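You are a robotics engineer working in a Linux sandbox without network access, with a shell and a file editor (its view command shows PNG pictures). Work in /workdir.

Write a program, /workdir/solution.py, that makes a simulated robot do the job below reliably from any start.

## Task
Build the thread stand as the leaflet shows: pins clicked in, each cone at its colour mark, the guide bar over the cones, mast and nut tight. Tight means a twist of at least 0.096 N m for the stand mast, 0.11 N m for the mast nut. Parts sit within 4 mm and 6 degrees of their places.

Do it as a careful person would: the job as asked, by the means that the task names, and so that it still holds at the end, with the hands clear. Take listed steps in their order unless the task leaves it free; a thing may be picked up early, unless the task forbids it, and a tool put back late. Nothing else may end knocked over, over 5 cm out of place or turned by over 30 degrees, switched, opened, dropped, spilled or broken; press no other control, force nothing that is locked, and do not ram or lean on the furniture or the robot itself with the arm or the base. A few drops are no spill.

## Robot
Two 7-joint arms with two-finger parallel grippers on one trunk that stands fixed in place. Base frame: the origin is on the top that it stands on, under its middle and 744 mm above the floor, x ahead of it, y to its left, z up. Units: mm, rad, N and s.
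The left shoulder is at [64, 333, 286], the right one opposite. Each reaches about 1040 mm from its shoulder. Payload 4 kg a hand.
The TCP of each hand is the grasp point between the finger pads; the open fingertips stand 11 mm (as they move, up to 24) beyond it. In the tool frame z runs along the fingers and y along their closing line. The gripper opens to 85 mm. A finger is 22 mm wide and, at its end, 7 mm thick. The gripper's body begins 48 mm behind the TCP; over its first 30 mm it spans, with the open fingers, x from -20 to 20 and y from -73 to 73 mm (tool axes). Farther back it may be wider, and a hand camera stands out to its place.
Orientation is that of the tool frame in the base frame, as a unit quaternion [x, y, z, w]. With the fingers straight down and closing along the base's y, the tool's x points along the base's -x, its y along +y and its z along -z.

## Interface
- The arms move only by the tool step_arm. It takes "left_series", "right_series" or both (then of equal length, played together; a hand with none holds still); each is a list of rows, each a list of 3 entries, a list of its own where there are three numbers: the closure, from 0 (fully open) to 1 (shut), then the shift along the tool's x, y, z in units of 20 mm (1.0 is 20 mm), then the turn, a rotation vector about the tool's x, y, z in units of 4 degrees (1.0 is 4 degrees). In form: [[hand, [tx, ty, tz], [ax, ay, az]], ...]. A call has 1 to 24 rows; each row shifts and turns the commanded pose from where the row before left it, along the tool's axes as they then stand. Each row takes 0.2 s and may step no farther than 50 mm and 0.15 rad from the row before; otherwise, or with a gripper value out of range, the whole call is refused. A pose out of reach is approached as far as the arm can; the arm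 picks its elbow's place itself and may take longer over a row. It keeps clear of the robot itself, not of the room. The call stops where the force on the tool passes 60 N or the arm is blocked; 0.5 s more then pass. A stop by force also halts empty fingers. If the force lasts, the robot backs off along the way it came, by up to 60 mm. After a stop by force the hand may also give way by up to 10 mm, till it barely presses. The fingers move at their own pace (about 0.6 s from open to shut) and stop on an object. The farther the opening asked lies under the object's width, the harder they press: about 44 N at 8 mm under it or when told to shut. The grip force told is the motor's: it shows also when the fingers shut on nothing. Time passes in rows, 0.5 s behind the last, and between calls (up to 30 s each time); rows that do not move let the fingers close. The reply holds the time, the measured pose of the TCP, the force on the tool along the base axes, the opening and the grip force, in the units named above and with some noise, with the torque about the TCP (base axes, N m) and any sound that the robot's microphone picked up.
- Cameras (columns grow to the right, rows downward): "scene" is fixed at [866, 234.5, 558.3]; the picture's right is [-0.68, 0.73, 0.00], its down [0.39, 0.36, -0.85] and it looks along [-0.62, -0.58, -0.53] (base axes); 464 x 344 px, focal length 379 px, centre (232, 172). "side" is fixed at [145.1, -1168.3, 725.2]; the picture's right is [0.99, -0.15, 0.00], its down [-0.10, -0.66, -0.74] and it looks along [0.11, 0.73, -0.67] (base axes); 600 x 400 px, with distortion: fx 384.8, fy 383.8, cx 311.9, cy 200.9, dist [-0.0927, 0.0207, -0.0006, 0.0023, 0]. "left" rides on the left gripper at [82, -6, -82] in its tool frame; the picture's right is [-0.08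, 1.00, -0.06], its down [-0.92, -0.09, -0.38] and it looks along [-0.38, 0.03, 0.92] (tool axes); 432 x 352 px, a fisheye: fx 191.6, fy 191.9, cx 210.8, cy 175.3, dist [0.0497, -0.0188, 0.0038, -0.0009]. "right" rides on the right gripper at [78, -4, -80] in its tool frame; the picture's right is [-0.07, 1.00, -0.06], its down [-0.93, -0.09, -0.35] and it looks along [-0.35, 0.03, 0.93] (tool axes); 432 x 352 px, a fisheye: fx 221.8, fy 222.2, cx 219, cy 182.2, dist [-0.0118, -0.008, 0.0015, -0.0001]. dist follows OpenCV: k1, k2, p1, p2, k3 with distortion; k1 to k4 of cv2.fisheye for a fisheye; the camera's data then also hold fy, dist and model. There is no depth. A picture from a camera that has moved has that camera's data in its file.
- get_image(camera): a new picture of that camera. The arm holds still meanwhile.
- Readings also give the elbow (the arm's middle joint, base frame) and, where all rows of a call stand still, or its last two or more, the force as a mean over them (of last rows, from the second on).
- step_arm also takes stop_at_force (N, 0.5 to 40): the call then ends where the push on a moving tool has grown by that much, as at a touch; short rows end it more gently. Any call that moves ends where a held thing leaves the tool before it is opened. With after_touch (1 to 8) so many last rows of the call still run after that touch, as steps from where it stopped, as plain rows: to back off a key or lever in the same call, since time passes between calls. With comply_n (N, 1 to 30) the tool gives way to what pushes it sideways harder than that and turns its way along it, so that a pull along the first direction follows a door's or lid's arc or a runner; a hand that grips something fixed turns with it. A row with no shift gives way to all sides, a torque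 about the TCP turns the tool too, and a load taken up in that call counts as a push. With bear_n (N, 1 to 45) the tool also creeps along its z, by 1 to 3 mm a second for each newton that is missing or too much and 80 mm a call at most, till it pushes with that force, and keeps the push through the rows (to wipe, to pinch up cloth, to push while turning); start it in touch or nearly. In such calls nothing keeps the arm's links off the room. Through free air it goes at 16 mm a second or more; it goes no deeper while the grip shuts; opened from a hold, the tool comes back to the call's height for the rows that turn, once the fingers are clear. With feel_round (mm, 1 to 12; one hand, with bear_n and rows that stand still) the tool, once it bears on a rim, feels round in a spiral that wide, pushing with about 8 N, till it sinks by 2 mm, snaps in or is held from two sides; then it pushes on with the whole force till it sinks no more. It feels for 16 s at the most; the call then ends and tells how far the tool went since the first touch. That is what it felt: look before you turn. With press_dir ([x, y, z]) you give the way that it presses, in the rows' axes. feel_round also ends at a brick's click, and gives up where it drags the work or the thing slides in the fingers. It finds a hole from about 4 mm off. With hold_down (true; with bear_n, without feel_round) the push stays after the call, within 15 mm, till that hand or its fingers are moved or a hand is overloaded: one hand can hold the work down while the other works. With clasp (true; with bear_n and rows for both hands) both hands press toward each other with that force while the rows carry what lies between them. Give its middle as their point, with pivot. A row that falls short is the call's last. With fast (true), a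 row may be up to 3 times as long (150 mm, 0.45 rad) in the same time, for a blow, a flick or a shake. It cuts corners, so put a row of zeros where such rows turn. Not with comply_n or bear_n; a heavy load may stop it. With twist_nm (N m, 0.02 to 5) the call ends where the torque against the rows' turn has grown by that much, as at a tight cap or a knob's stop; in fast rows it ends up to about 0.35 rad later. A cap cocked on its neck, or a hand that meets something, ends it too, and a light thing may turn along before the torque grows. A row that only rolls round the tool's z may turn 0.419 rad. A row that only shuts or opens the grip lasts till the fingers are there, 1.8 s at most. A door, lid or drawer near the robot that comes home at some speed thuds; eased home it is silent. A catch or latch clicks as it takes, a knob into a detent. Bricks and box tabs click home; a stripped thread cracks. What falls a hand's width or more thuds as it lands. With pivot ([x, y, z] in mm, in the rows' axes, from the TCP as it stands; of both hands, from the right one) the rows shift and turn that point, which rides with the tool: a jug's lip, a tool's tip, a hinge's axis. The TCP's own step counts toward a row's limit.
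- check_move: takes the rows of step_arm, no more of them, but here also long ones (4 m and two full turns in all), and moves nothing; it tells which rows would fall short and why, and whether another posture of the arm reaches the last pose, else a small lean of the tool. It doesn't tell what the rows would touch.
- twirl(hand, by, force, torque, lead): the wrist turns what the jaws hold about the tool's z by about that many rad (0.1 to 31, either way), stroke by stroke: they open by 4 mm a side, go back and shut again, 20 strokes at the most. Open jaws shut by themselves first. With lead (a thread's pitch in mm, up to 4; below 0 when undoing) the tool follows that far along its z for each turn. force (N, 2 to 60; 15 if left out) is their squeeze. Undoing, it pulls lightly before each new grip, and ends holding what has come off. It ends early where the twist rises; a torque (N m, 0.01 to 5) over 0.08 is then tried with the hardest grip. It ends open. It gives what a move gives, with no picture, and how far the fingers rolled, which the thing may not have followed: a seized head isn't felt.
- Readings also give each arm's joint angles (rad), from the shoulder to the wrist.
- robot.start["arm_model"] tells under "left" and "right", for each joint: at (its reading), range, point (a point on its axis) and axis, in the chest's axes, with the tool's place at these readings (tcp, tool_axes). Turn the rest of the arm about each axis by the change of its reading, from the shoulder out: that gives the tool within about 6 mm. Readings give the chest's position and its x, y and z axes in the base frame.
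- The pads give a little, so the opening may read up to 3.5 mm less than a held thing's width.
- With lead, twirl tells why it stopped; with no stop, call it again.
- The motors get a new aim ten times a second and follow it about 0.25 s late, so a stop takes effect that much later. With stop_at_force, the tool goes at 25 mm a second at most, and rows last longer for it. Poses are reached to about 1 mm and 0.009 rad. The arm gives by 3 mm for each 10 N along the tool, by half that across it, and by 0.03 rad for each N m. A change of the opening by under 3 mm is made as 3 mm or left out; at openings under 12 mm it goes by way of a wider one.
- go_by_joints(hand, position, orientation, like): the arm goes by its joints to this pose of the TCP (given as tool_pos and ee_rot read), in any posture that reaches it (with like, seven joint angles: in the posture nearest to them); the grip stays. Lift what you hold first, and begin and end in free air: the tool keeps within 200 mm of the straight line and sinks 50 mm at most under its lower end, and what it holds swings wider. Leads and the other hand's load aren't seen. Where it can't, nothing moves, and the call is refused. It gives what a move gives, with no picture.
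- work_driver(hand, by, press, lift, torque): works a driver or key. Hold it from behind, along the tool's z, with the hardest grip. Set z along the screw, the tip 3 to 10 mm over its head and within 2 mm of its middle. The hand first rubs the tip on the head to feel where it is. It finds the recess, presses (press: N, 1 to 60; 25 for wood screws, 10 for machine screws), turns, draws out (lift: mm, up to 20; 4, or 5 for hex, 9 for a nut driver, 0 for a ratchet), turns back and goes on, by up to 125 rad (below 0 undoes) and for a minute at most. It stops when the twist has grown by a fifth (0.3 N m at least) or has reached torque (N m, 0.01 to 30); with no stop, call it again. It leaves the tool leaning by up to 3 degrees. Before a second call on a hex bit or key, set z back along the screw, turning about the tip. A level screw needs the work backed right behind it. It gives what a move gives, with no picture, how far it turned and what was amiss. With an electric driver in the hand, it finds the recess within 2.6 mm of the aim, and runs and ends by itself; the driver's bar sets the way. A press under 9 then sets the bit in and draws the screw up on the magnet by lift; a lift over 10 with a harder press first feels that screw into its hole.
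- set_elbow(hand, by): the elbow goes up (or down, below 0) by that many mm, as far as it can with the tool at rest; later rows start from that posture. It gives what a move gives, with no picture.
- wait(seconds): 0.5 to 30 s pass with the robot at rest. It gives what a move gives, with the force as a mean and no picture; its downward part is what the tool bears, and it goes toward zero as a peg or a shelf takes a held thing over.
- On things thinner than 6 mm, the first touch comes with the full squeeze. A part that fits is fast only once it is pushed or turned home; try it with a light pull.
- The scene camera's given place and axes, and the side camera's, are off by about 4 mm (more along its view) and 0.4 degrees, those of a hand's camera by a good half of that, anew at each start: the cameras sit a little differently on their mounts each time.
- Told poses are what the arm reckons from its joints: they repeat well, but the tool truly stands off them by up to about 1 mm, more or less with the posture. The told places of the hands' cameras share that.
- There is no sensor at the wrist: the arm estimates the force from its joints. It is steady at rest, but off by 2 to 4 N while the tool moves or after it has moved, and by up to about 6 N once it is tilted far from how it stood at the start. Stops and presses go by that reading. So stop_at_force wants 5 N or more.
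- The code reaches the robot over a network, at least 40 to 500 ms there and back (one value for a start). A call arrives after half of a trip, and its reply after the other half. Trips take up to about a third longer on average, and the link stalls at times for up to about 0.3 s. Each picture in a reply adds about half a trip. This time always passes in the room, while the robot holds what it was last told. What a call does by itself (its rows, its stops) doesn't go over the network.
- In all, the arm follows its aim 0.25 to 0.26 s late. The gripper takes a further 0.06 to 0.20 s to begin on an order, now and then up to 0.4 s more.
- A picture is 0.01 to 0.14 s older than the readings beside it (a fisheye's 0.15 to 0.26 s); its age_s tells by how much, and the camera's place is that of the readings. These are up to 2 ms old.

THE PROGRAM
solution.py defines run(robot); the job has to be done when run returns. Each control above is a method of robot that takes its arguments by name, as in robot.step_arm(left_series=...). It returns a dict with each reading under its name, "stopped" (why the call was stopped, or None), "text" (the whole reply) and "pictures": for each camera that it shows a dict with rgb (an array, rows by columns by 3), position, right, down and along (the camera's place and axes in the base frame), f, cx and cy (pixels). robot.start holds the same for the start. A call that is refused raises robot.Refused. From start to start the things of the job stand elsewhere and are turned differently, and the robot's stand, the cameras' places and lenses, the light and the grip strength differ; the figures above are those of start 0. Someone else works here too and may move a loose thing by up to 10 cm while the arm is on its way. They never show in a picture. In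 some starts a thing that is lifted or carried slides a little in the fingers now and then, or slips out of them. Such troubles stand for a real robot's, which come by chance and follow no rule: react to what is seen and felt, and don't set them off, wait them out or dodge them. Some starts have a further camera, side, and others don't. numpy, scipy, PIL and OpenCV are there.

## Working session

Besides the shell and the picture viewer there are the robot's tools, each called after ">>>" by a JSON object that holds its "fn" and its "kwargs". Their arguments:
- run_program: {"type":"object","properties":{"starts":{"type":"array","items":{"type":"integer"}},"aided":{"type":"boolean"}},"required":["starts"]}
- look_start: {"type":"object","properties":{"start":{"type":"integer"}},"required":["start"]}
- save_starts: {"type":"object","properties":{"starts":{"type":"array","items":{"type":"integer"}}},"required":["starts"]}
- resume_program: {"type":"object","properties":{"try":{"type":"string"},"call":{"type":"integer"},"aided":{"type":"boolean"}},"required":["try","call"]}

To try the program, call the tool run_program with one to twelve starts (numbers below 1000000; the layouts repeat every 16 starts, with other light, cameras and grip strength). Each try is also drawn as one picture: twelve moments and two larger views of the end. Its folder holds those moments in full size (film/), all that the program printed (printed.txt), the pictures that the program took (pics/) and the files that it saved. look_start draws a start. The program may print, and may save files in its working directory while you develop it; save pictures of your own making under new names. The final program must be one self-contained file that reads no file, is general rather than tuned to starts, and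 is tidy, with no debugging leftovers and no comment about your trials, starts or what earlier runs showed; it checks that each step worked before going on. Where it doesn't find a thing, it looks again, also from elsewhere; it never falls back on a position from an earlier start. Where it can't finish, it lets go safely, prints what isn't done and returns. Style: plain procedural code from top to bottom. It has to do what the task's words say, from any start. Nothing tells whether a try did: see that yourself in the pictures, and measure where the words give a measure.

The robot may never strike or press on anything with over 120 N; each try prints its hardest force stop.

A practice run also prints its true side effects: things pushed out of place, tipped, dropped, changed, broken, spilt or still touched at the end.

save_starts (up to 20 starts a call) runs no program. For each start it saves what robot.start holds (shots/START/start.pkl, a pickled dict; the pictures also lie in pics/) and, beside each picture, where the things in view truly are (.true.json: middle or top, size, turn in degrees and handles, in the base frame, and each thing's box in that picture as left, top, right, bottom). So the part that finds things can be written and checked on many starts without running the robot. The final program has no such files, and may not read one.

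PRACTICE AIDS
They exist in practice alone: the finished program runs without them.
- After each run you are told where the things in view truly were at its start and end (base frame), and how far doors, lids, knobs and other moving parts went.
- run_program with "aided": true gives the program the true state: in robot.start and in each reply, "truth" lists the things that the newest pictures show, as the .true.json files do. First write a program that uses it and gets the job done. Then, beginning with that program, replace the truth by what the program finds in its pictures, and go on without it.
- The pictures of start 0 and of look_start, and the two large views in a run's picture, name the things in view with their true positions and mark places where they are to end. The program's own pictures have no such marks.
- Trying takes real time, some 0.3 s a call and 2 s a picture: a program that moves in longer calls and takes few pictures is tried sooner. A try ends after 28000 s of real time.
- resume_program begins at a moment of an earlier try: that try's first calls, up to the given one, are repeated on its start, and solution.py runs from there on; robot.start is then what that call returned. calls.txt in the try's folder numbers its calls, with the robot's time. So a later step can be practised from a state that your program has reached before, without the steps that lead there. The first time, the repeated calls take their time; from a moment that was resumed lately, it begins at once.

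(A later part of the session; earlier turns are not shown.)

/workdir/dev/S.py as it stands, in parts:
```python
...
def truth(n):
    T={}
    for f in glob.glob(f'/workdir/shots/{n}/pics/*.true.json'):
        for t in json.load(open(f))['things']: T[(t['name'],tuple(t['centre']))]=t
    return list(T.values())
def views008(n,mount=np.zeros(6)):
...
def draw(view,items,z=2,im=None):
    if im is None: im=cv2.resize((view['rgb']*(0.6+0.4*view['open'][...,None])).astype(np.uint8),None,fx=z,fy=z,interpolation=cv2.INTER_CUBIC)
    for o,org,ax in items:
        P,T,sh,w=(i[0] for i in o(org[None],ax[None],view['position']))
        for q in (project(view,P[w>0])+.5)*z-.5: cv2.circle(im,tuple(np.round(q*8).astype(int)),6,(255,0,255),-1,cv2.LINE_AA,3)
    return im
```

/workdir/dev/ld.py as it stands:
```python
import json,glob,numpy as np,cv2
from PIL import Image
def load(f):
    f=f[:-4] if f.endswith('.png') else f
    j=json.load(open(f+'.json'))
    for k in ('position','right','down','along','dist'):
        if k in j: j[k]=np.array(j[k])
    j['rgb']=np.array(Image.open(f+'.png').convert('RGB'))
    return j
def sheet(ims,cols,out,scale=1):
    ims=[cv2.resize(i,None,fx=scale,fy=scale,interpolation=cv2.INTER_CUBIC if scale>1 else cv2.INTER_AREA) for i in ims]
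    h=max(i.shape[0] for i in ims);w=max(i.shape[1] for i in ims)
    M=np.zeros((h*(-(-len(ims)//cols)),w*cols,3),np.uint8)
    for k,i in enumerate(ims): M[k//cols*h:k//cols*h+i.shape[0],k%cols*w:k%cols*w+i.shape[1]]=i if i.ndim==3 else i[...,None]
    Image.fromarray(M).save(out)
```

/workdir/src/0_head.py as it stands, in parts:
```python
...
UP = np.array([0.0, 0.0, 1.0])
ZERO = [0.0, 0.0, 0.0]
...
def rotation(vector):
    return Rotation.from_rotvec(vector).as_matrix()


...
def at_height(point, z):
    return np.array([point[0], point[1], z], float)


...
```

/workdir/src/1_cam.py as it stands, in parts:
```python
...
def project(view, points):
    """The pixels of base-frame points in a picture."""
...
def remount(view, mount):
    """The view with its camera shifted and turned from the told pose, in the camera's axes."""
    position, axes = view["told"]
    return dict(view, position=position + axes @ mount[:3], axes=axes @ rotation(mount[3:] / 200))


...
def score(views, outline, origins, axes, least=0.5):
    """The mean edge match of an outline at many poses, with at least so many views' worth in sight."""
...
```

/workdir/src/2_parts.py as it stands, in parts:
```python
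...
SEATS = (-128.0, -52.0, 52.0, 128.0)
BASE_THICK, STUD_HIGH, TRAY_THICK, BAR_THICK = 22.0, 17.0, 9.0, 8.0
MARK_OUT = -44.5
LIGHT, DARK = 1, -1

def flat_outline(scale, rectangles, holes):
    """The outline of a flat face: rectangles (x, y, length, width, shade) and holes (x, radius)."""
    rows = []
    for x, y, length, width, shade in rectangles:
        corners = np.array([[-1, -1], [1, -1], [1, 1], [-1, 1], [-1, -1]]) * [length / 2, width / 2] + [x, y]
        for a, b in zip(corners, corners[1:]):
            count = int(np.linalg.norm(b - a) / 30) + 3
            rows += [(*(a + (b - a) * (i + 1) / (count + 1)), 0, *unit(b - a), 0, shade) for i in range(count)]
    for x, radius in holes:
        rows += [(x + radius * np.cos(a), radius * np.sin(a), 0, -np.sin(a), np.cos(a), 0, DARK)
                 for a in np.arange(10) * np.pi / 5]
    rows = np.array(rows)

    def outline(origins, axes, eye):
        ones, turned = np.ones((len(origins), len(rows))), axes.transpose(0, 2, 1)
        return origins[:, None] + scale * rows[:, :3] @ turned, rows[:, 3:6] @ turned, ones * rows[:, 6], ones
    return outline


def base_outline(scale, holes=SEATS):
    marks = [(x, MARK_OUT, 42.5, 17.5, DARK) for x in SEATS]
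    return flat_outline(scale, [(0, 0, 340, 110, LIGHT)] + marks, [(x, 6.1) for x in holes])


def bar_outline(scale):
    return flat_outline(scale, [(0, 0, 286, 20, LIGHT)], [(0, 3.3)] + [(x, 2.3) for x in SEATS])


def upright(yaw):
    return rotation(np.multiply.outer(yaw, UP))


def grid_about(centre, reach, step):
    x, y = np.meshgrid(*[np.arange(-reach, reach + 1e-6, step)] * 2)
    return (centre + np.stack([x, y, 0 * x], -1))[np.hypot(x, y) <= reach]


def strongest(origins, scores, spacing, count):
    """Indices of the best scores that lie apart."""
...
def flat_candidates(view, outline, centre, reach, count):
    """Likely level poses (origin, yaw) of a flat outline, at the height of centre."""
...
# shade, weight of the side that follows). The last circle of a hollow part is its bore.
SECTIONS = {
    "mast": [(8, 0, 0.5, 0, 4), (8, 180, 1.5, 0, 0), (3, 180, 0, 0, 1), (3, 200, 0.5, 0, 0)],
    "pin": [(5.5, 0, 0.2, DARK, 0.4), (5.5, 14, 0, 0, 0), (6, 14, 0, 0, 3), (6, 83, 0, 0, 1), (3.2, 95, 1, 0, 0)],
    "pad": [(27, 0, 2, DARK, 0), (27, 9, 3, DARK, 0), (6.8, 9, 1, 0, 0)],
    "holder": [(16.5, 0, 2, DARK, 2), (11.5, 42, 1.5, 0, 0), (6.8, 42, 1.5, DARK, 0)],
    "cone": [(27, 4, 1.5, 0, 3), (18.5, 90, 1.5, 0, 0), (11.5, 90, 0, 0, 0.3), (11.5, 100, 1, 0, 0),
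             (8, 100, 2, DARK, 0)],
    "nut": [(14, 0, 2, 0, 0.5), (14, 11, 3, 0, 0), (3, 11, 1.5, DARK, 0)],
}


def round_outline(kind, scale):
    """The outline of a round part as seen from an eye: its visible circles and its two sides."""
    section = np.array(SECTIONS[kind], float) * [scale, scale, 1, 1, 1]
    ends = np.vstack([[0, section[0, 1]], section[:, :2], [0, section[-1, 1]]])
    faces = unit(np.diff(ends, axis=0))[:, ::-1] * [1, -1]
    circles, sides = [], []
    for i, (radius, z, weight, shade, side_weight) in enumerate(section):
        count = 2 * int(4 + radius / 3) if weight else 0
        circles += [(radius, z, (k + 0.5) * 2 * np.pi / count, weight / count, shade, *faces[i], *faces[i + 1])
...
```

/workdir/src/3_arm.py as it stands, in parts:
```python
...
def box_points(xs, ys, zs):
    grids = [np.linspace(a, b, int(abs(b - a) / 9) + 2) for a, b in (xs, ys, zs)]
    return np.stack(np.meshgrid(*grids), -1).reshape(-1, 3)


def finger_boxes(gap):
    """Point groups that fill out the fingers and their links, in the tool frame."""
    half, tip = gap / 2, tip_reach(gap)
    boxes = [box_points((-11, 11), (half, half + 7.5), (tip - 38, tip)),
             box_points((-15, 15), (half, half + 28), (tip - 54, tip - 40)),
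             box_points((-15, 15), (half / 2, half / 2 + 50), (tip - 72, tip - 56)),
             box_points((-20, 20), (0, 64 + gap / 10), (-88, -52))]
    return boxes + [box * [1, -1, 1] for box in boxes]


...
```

View /workdir/dev/a.png

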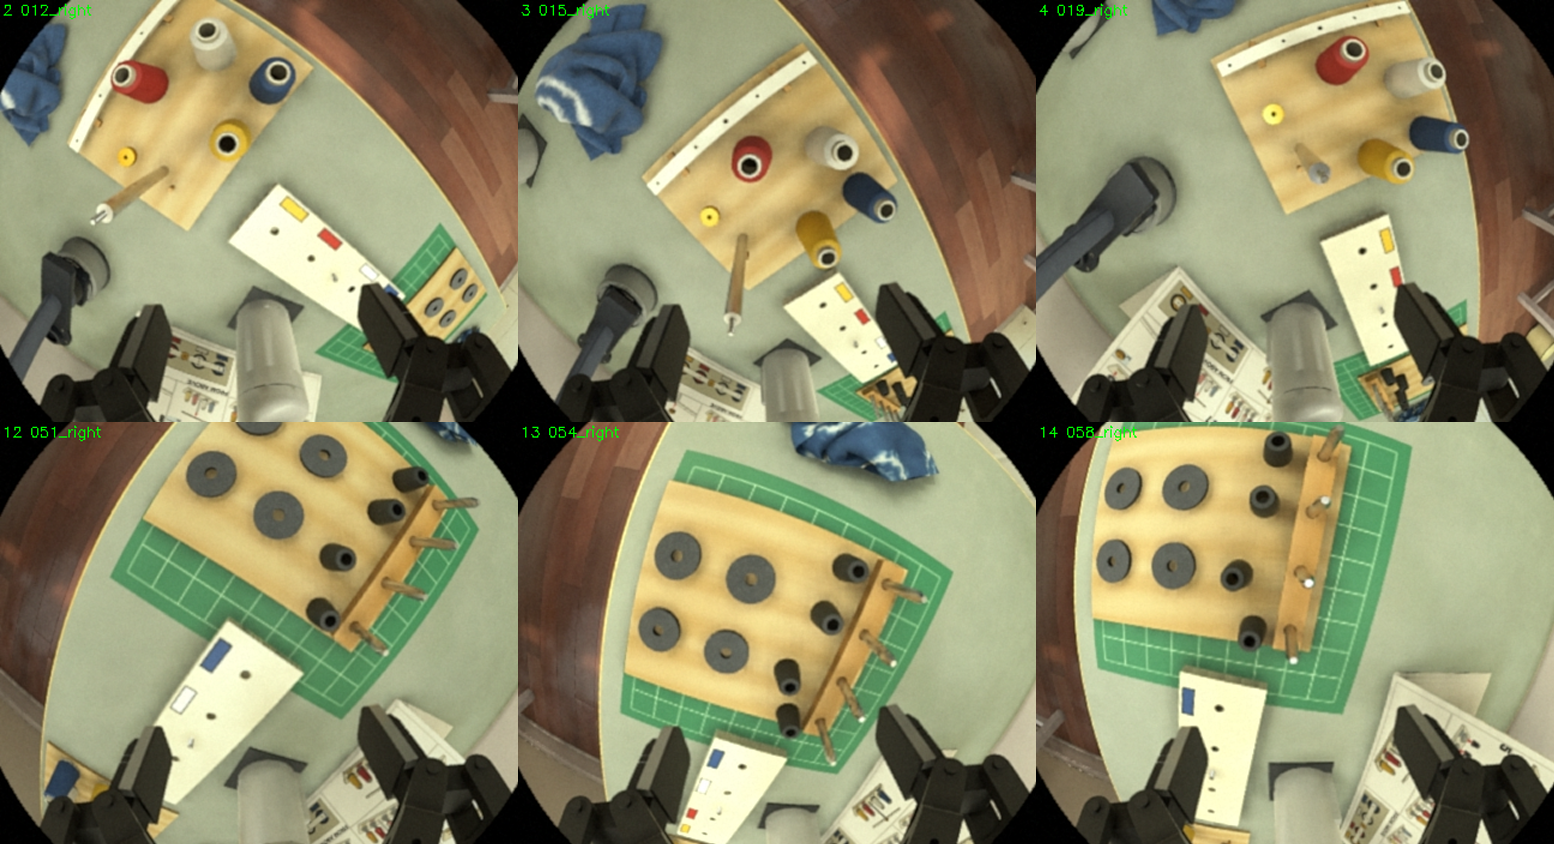

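View /workdir/start0/pics/000_scene.png

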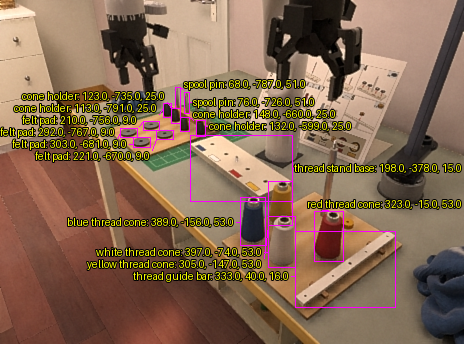

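```bash
cd /workdir && python - <<'E'
import re
s=open('src/2_parts.py').read()
s=s.replace("MARK_OUT = -44.5","MARK_OUT = -42.3").replace("42.5, 17.5, DARK","44, 18, DARK").replace("(0, 0, 340, 110, LIGHT)","(0, 0, 340.8, 110.8, LIGHT)").replace("(x, 6.1) for","(x, 5.9) for")
open('src/2_parts.py','w').write(s)
E
cat > dev/t3.py <<'E'
from S import *
import sys
cal=pickle.load(open('dev/cal.pkl','rb'));F=pickle.load(open('dev/found.pkl','rb'))
kind=sys.argv[1]; ims=[]
for n in map(int,sys.argv[2].split(',')):
    o,yaw,s,m=cal[n];V=views008(n,m)
    W=V[2:5] if kind in('mast','nut','cone') else V[12:15]
    H=SECTIONS[kind][-1][1]
    for p in F[n,kind][:int(sys.argv[3])]:
        for v in W:
            c=project(v,p+[0,0,H/2]); r=int(sys.argv[4]); z=150//r
            raw=cv2.resize(v['rgb'].astype(np.uint8),None,fx=z,fy=z,interpolation=cv2.INTER_CUBIC)
            im=draw(v,[(round_outline(kind,s),p,np.eye(3))],z,raw) if len(sys.argv)>5 else raw
            ims.append(cv2.getRectSubPix(im,(2*r*z,2*r*z),tuple((c+.5)*z)))
sheet(ims,6,'dev/a.png',0.85)
E
PYTHONPATH=dev python dev/t3.py pin 0,1,5,7 2 36
```

```text
Traceback (most recent call last):
  File "/workdir/dev/t3.py", line 1, in <module>
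    from S import *
  File "/workdir/dev/S.py", line 2, in <module>
    for _f in sorted(glob.glob('/workdir/src/[0-9]*.py')): exec(compile(open(_f).read(),_f,'exec'))
                                                           ~~~~^^^^^^^^^^^^^^^^^^^^^^^^^^^^^^^^^^^^
  File "/workdir/src/0_head.py", line 6, in <module>
    import cv2
ModuleNotFoundError: No module named 'cv2'
```

View /workdir/dev/a.png

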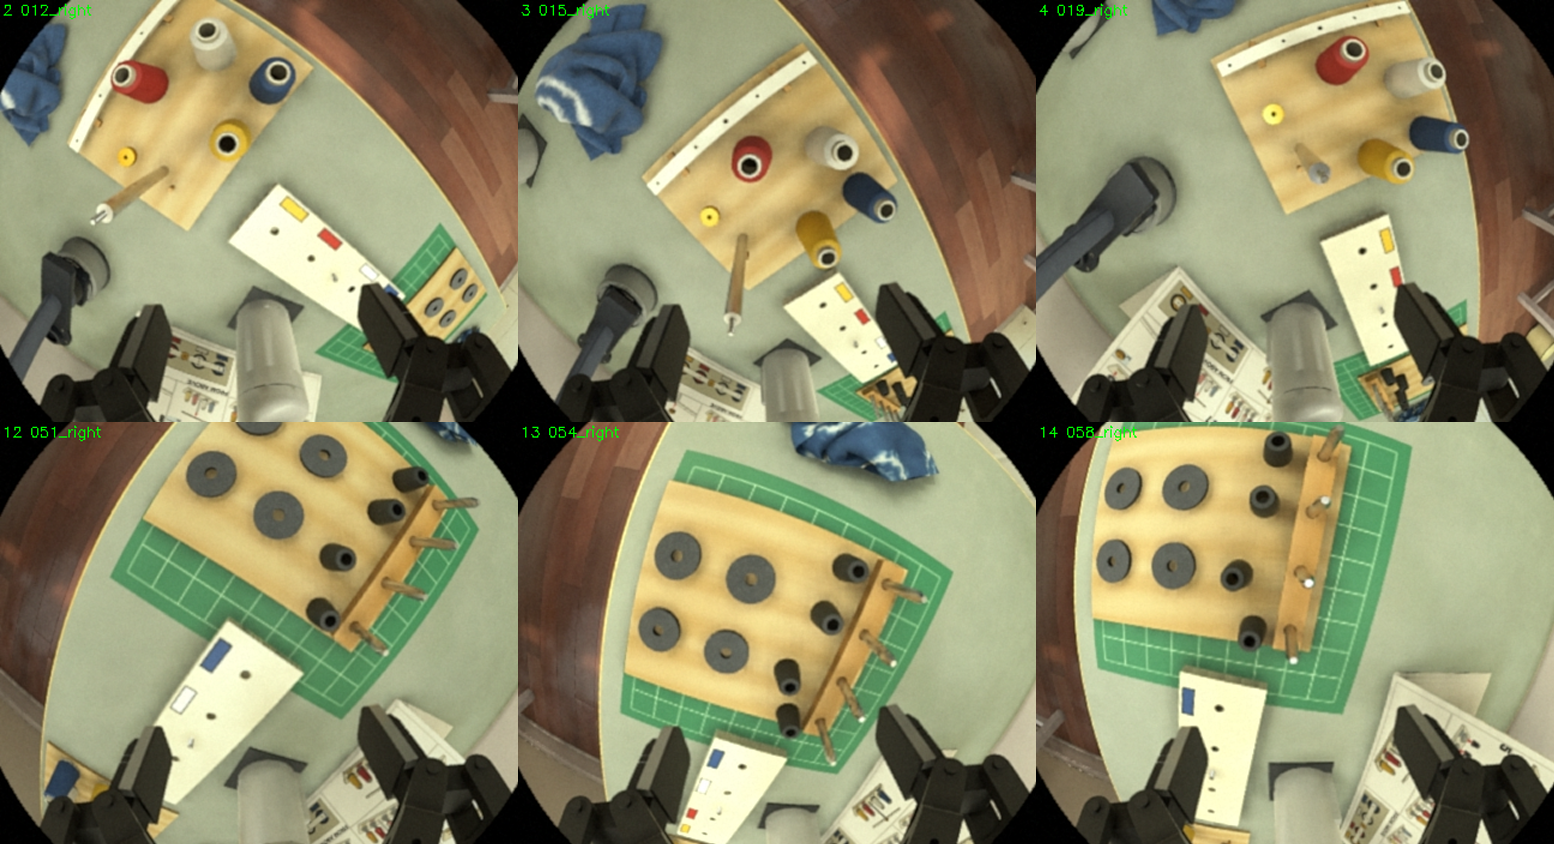

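```bash
cd /workdir && python dev/t3.py pin 0,1,5,7 2 36
```

```text
(no output)
```

View /workdir/dev/a.png

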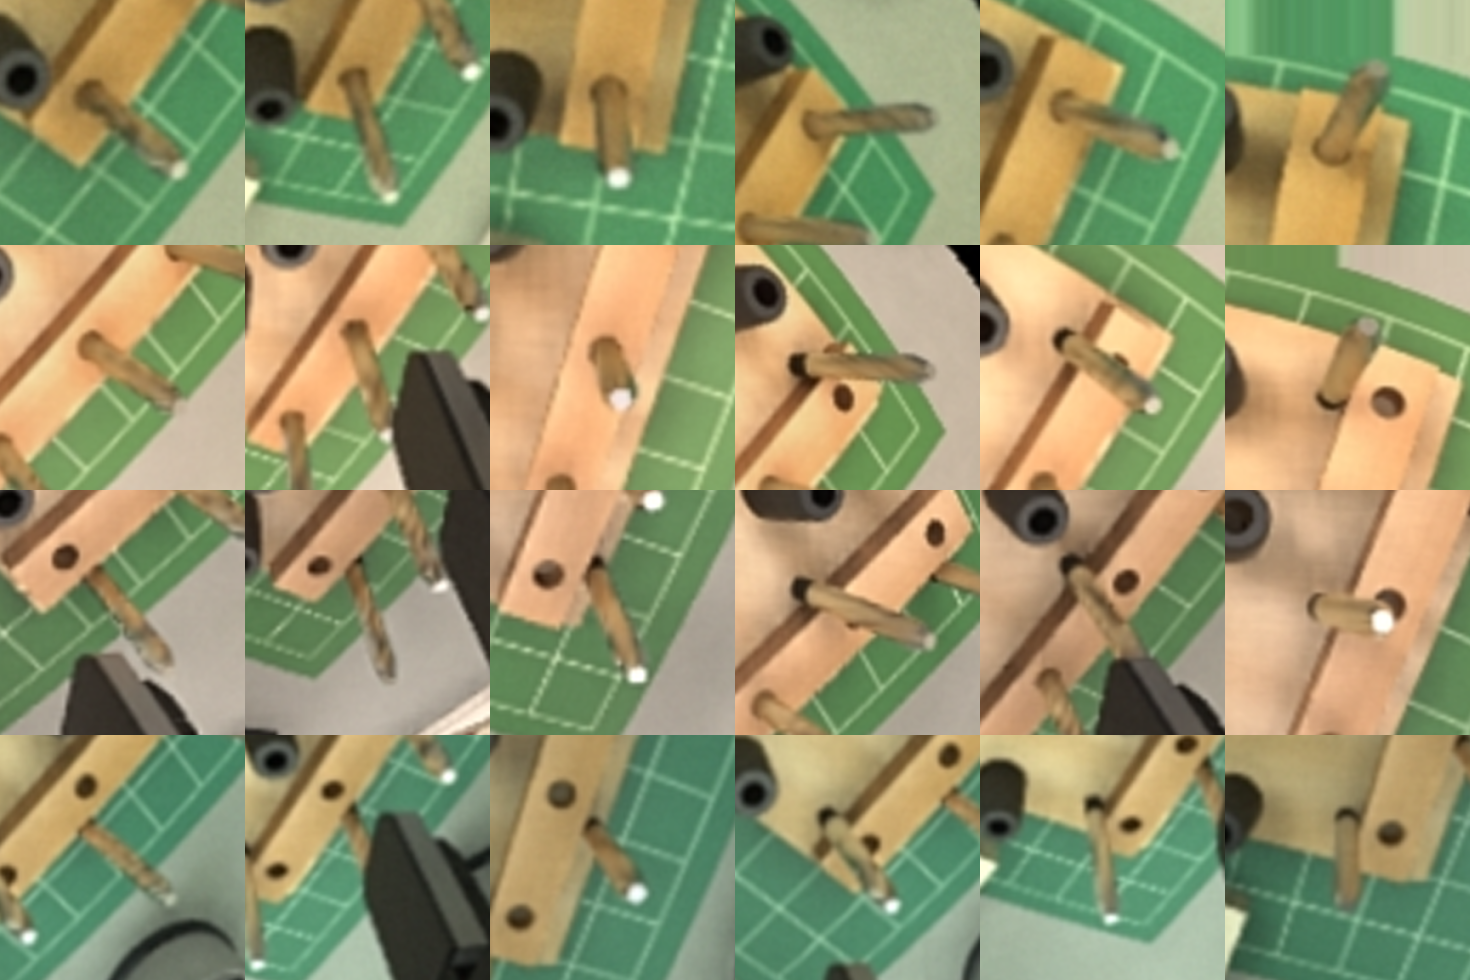

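```bash
cd /workdir && cat > dev/t4.py <<'E'
from S import *
import sys
cal=pickle.load(open('dev/cal.pkl','rb'));F=pickle.load(open('dev/found.pkl','rb'))
NS=(0,1,2,4,5,7,8,10,13,15)
VV={}
for n in NS:
    o,yaw,s,m=cal[n];V=views008(n,m)
    sc=lambda p:[(remount(v,m+p[5:]),base_outline(s+p[4]/170),o+p[:3],upright(yaw+p[3]/170)) for v in V[5:12]]
    p=fit(sc,[5]*11,(4,3,2,2))
    cal[n]=(o+p[:3],yaw+p[3]/170,s+p[4]/170,m+p[5:]); VV[n]=[remount(v,cal[n][3]) for v in V]
    b=[t for t in truth(n) if 'base' in t['name']][0]
    print(n,(cal[n][0]-b['centre'])[:2],round(cal[n][0][2]-b['foot_top_z'][0],1),round(cal[n][2]*340,1),b['size'][0])
pickle.dump(cal,open('dev/cal.pkl','wb'))
for kind in SECTIONS:
    S0=np.array(SECTIONS[kind],float); rows=[]
    for n in NS:
        o,yaw,s,m=cal[n];V=VV[n]
        W=V[2:5] if kind in('mast','nut','cone') else V[12:15]
        def sc(p):
            X=S0.copy(); X[:,:2]+=p[:2*len(X)].reshape(-1,2); SECTIONS[kind]=X; ol=round_outline(kind,s)
            q=p[2*len(X):].reshape(-1,2)
            return [(v,ol,at_height(f+np.r_[d,0],o[2]-14*s),np.eye(3)) for v in W for f,d in zip(F[n,kind],q)]
        p=fit(sc,[3]*(2*len(S0))+[3]*2*len(F[n,kind]),(3,3,2,2,2))
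        rows.append(S0[:,:2].ravel()+p[:2*len(S0)])
    print(kind,np.median(rows,0).round(1),'sd',np.std(rows,0).round(1))
E
python dev/t4.py
```

```text
0 [ 0.81 -0.29] 22.3 327.3 327.0
1 [ 0.25 -0.76] 23.2 333.2 333.0
2 [0.13 0.2 ] 23.1 327.0 327.0
4 [ 0.39 -0.17] 22.1 318.8 318.0
5 [ 0.14 -1.12] 21.7 335.1 334.0
7 [0.79 0.5 ] 22.5 325.6 325.0
8 [-0.23  0.14] 23.0 333.7 334.0
10 [ 0.88 -0.38] 21.5 315.0 315.0
13 [-0.52 -0.17] 22.8 322.0 322.0
15 [ 0.55 -0.12] 22.6 323.2 323.0Traceback (most recent call last):
  File "/workdir/dev/t4.py", line 23, in <module>
    p=fit(sc,[3]*(2*len(S0))+[3]*2*len(F[n,kind]),(3,3,2,2,2))
  File "/workdir/src/1_cam.py", line 124, in fit
    slopes.append(np.stack([((project(*other[index][:2]) - pixels) * normals).sum(1) / 0.05
                              ~~~~~~~~~~~~~~~~~~~~~~~~~~~^~~~~~~~
ValueError: operands could not be broadcast together with shapes (66,2) (64,2) 
```

```bash
cd /workdir && python - <<'E'
s=open('dev/t4.py').read()
s=s.replace("for kind in SECTIONS:","exec(open('src/2_parts.py').read().replace('int(4 + radius / 3)','int(4 + S0[i,0] / 3)').replace('int(1.5 + dz / 14)','int(1.5 + (S0[i+1,1]-S0[i,1]) / 14)'))\nfor kind in SECTIONS:").replace("    print(n,(cal","    0 and print(n,(cal")
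open('dev/t4.py','w').write(s)
E
python dev/t4.py
```

```text
mast [  7.6   0.2   8.  179.9   2.6 180.    2.1 200.1] sd [0.3 0.4 0.1 0.4 0.6 0.  0.2 0.4]
pin [ 5.4  0.3  6.5 13.9  6.4 14.   5.4 84.5  3.1 95.3] sd [0.6 0.3 0.4 0.  0.5 0.  0.2 0.9 0.1 0.6]
pad [26.7  0.7 27.3  5.3  6.8  8.6] sd [0.2 0.3 0.2 0.5 0.2 0.3]
holder [15.9  0.6 11.7 42.6  5.6 42. ] sd [0.2 0.4 0.1 0.7 0.2 0.4]
cone [ 26.3   6.2  19.3  89.4  12.   90.   12.3  99.8   7.9 100.2] sd [0.2 0.5 0.1 0.3 0.5 0.1 1.6 2.6 0.3 0.3]
nut [13.8 -0.4 13.4 11.1  2.5 11.5] sd [0.3 0.9 0.3 0.3 0.2 0.4]
```

```bash
cd /workdir && cat > dev/t5.py <<'E'
from S import *
cal=pickle.load(open('dev/cal.pkl','rb'));F=pickle.load(open('dev/found.pkl','rb'))
NS=(0,1,2,4,5,7,8,10,13,15)
VV={n:views008(n,cal[n][3])[12:15] for n in NS}
for sec in ([(5.5, 0, 0.2, DARK, 0.4), (5.5, 14, 0, 0, 0), (5.8, 14, 0, 0, 3), (5.8, 84, 0, 0, 1), (3.1, 95, 1, 0, 0)],
  [(5.5, 0, 0, DARK, 0), (6, 18, 0, DARK, 3), (5.6, 84, 0, 0, 0.5), (3.1, 95, 1.5, LIGHT, 0)],
  [(5.5, 0, 0, DARK, 0), (6, 18, 0, 0, 3), (5.6, 84, 0, 0, 0.5), (3.1, 95, 1.5, LIGHT, 0)],
  [(5.5, 0, 0, DARK, 0), (6, 18, 0, 0, 3), (5.6, 84, 0, 0, 0.5), (3.1, 95, 3, LIGHT, 0)],):
    SECTIONS['pin']=sec
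    for n in NS:
        o,yaw,s,m=cal[n];W=VV[n];A=upright(yaw);z=o[2]-14*s
        G=grid_about(at_height(o+A@[-330,-30,0],z),220,3.); ol=round_outline('pin',s)
        I=np.broadcast_to(np.eye(3),(len(G),3,3))
        sc=score(W,ol,G,I,1.8);out=[]
        for i in strongest(G,sc,12,9):
            pose=lambda p:(G[i]+p[:3],rotation([p[3]/95,p[4]/95,0]))
            p,R=pose(fit(lambda p:[(v,ol,*pose(p)) for v in W],[5,5,1,1,1],(3,2,2)))
            out.append((score(W,ol,p[None],R[None],1.8)[0],p,sc[i]))
        out.sort(key=lambda x:-x[0])
        print('%.2f/%.2f'%(out[3][0],out[4][0]),end=' ')
    print()
E
python dev/t5.py
```

```text
0.25/0.16 0.31/0.18 0.33/0.22 0.30/0.25 0.31/0.22 0.31/0.22 0.28/0.22 0.27/0.21 0.32/0.24 0.20/0.20 
0.32/0.12 0.34/0.17 0.32/0.16 0.19/0.19 0.17/0.15 0.30/0.22 0.28/0.21 0.24/0.23 0.27/0.17 0.34/0.20 
0.36/0.18 0.35/0.18 0.39/0.18 0.31/0.22 0.33/0.21 0.36/0.22 0.34/0.21 0.26/0.24 0.32/0.21 0.37/0.21 
0.40/0.15 0.38/0.18 0.39/0.18 0.30/0.20 0.31/0.16 0.37/0.20 0.33/0.22 0.27/0.26 0.29/0.18 0.38/0.18 
```

```bash
cd /workdir && python - <<'E'
s=open('src/2_parts.py').read()
a=s.index('SECTIONS = {'); b=s.index('def round_outline')
s=s[:a]+'''SECTIONS = {
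    "mast": [(7.9, 0, 0.5, 0, 4), (8, 180, 1.5, 0, 0), (2.6, 180, 0, 0, 1), (2.3, 200, 0.5, 0, 0)],
    "pin": [(5.5, 0, 0.3, DARK, 0.3), (5.5, 14, 0, 0, 0), (6, 14, 0, 0, 3), (5.7, 84, 0, 0, 0.5),
            (3.1, 95, 2, LIGHT, 0)],
    "pad": [(27, 0, 2, DARK, 0), (27, 6, 3, DARK, 0), (6.8, 9, 1, 0, 0)],
    "holder": [(16, 0, 2, DARK, 2), (11.7, 42, 1.5, 0, 0), (5.6, 42, 1.5, DARK, 0)],
    "cone": [(26.3, 6, 1.5, 0, 3), (19.3, 89.5, 1.5, 0, 0), (12, 89.5, 0, 0, 0.3), (12, 100, 1, 0, 0),
             (7.9, 100, 2, DARK, 0)],
    "nut": [(13.8, 0, 2, 0, 0.5), (13.5, 11, 3, 0, 0), (2.5, 11, 1.5, DARK, 0)],
    "stud": [(3.5, 0, 1, DARK, 2), (3.5, 17, 1, 0, 0)],
}


'''+s[b:]
s=s.replace("BASE_THICK, STUD_HIGH, TRAY_THICK, BAR_THICK = 22.0, 17.0, 9.0, 8.0","BASE_THICK, TRAY_THICK, BAR_THICK = 23.0, 9.0, 8.0")
s=s.replace("def flat_outline(scale, rectangles, holes):","def flat_outline(scale, z, rectangles, holes):")
s=s.replace("(count + 1)), 0, *unit","(count + 1)), z, *unit").replace("radius * np.sin(a), 0, -np.sin(a)","radius * np.sin(a), z, -np.sin(a)")
s=s.replace("flat_outline(scale, [(0, 0, 340.8","flat_outline(scale, 0, [(0, 0, 340.8").replace("flat_outline(scale, [(0, 0, 286","flat_outline(scale, BAR_THICK, [(0, 0, 286")
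s+='''

def new_part(kind, scale, origin, axes):
    """A part at a pose. Its spine is a row of discs (x, y, z, radius) that fill it out."""
    if kind == "bar":
        outline, spine = bar_outline(scale), [(x, 0, z, 11) for x in np.linspace(-134, 134, 19) for z in (0, BAR_THICK)]
    else:
        radii, heights = np.array(SECTIONS[kind])[:, :2].T
        levels = np.arange(0, heights[-1], 18)
        outline = round_outline(kind, scale)
        spine = [(0, 0, z, r) for z, r in [*zip(levels, np.interp(levels, heights, radii)), *zip(heights, radii)]]
    return {"kind": kind, "origin": origin, "axes": axes, "outline": outline, "spine": scale * np.array(spine)}


def part_points(part):
    angles = np.arange(12) * np.pi / 6
    ring = np.stack([np.cos(angles), np.sin(angles), 0 * angles], 1)
    points = part["spine"][:, None, :3] + part["spine"][:, None, 3:] * ring
    return points.reshape(-1, 3) @ part["axes"].T + part["origin"]


def part_posts(part):
    """Upright posts (x, y, radius, top) that hold a part."""
    x, y, z = (part["spine"][:, :3] @ part["axes"].T + part["origin"]).T
    radii = part["spine"][:, 3]
    return np.stack([x, y, radii, z + radii * np.hypot(*part["axes"][:2, 2])], 1)


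def without(view, parts):
    """The view with some parts masked."""
    mask = view["open"].copy()
    for part in parts:
        rings = project(view, part_points(part)).round().astype(np.int32).reshape(-1, 12, 2)
        for first in range(len(rings)):
            hull = cv2.convexHull(rings[first:first + 4].reshape(-1, 2))
            cv2.fillConvexPoly(mask, hull, 0)
            cv2.polylines(mask, [hull], True, 0, 3)
    return dict(view, open=mask)


def freedoms(shifts, turns=ZERO, axes=np.eye(3)):
    """Ways in which a part may be off: so many mm along the axes and degrees about them."""
    rows = np.kron(np.eye(2), axes.T) * np.r_[shifts, np.radians(turns)][:, None]
    return rows[rows.any(1)]


def refine(views, part, ways, reaches=(4, 3, 2, 2), least=0.5):
    """The part as it fits the views, with its score."""
    def pose(values):
        twist = values @ ways
        return part["origin"] + twist[:3], rotation(twist[3:]) @ part["axes"]

    origin, axes = pose(fit(lambda values: [(view, part["outline"], *pose(values)) for view in views],
                            np.ones(len(ways)), reaches))
    return dict(part, origin=origin, axes=axes, score=score(views, part["outline"], origin[None], axes[None], least)[0])
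'''
s=s.replace("[*zip(levels, np.interp(levels, heights, radii)), *zip(heights, radii)]]","sorted([*zip(levels, np.interp(levels, heights, radii)), *zip(heights, radii)])]")
open('src/2_parts.py','w').write(s)
s=open('src/3_arm.py').read()
s=s.replace("""    boxes = [box_points((-11, 11), (half, half + 7.5), (tip - 38, tip)),
""","""    boxes = [box_points((-11, 11), (half, half + 7.5), (tip - 18, tip)),
             box_points((-11, 11), (half, half + 14), (tip - 38, tip - 20)),
""").replace("(-88, -52))]","(-88, -49))]")
open('src/3_arm.py','w').write(s)
E
cat > dev/t6.py <<'E'
from S import *
import time
cal=pickle.load(open('dev/cal.pkl','rb'));F=pickle.load(open('dev/found.pkl','rb'))
ims=[]
for n in (0,1,2,4,5,7,8,10,13,15):
    o,yaw,s,m=cal[n];W=views008(n,m)[2:5];A=upright(yaw);z=o[2]-14*s
    c=at_height(o+A@[330,-30,0],z+16*s);t0=time.time();out=[]
    for p,y in flat_candidates(W[1],bar_outline(s),c,220,6):
        out.append(refine(W,new_part('bar',s,p-8*s*UP,upright(y)),freedoms([5,5,4],[0,2,2],upright(y)),(6,4,3,2,2),1.8))
    out.sort(key=lambda x:-x['score']);b=out[0]
    t=[t for t in truth(n) if 'bar' in t['name']][0]
    d0=np.array([286,20,3.3,2.3,128,52])
    def sc(p):
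        L,Wd,r,r2,a,b_=d0+p[3:]
        return [(v,flat_outline(s,8,[(0,0,L,Wd,1)],[(0,r)]+[(x,r2) for x in (-a,-b_,b_,a)]),b['origin']+p[:3],b['axes']) for v in W]
    p=fit(sc,[3]*9,(3,2,2))
    print(n,np.array([x['score'] for x in out]),b['origin']+4*s*UP-t['centre'],b['axes'][2,0].round(3),d0+p[3:],round(time.time()-t0,1))
E
python dev/t6.py
```

```text
0 [0.74 0.36 0.36 0.33 0.32 0.27] [-0.01  0.33  0.37] -0.001 [287.43  21.13   2.35   2.21 128.25  52.15] 1.5
1 [0.72 0.39 0.39 0.36 0.34 0.07] [ 0.39 -1.22  0.04] 0.002 [287.07  20.72   2.45   2.21 127.85  52.19] 1.4
2 [0.72 0.36 0.33 0.31 0.31 0.26] [-0.73 -0.42  0.13] 0.001 [286.14  20.41   2.64   2.09 127.98  52.06] 1.5
4 [0.79 0.41 0.39 0.38 0.35 0.31] [-0.69 -0.04 -0.06] 0.005 [287.54  21.17   2.55   2.43 128.1   52.13] 1.5
5 [0.67 0.33 0.31 0.29 0.28 0.23] [ 0.34 -0.92 -1.01] -0.002 [286.73  20.39   2.54   2.02 127.88  52.01] 1.5
7 [0.77 0.36 0.35 0.3  0.23 0.08] [-0.05  0.61 -0.32] -0.036 [286.46  20.95   2.65   2.42 127.9   51.99] 1.5
8 [0.79 0.46 0.43 0.39 0.34 0.32] [-0.17 -0.36 -0.03] 0.004 [287.01  20.88   2.52   2.38 127.8   51.97] 1.5
10 [0.74 0.44 0.43 0.4  0.35 0.3 ] [1.14 0.28 0.75] 0.0 [286.71  20.84   2.4    2.16 128.09  52.11] 1.6
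13 [0.79 0.4  0.38 0.37 0.36 0.3 ] [-0.44 -0.01  1.14] 0.0 [287.42  21.32   2.58   2.23 128.04  52.1 ] 1.5
15 [0.75 0.41 0.38 0.32 0.25 0.1 ] [-0.63  0.12  1.22] 0.0 [287.22  21.54   2.54   2.27 128.08  52.08] 1.5
```

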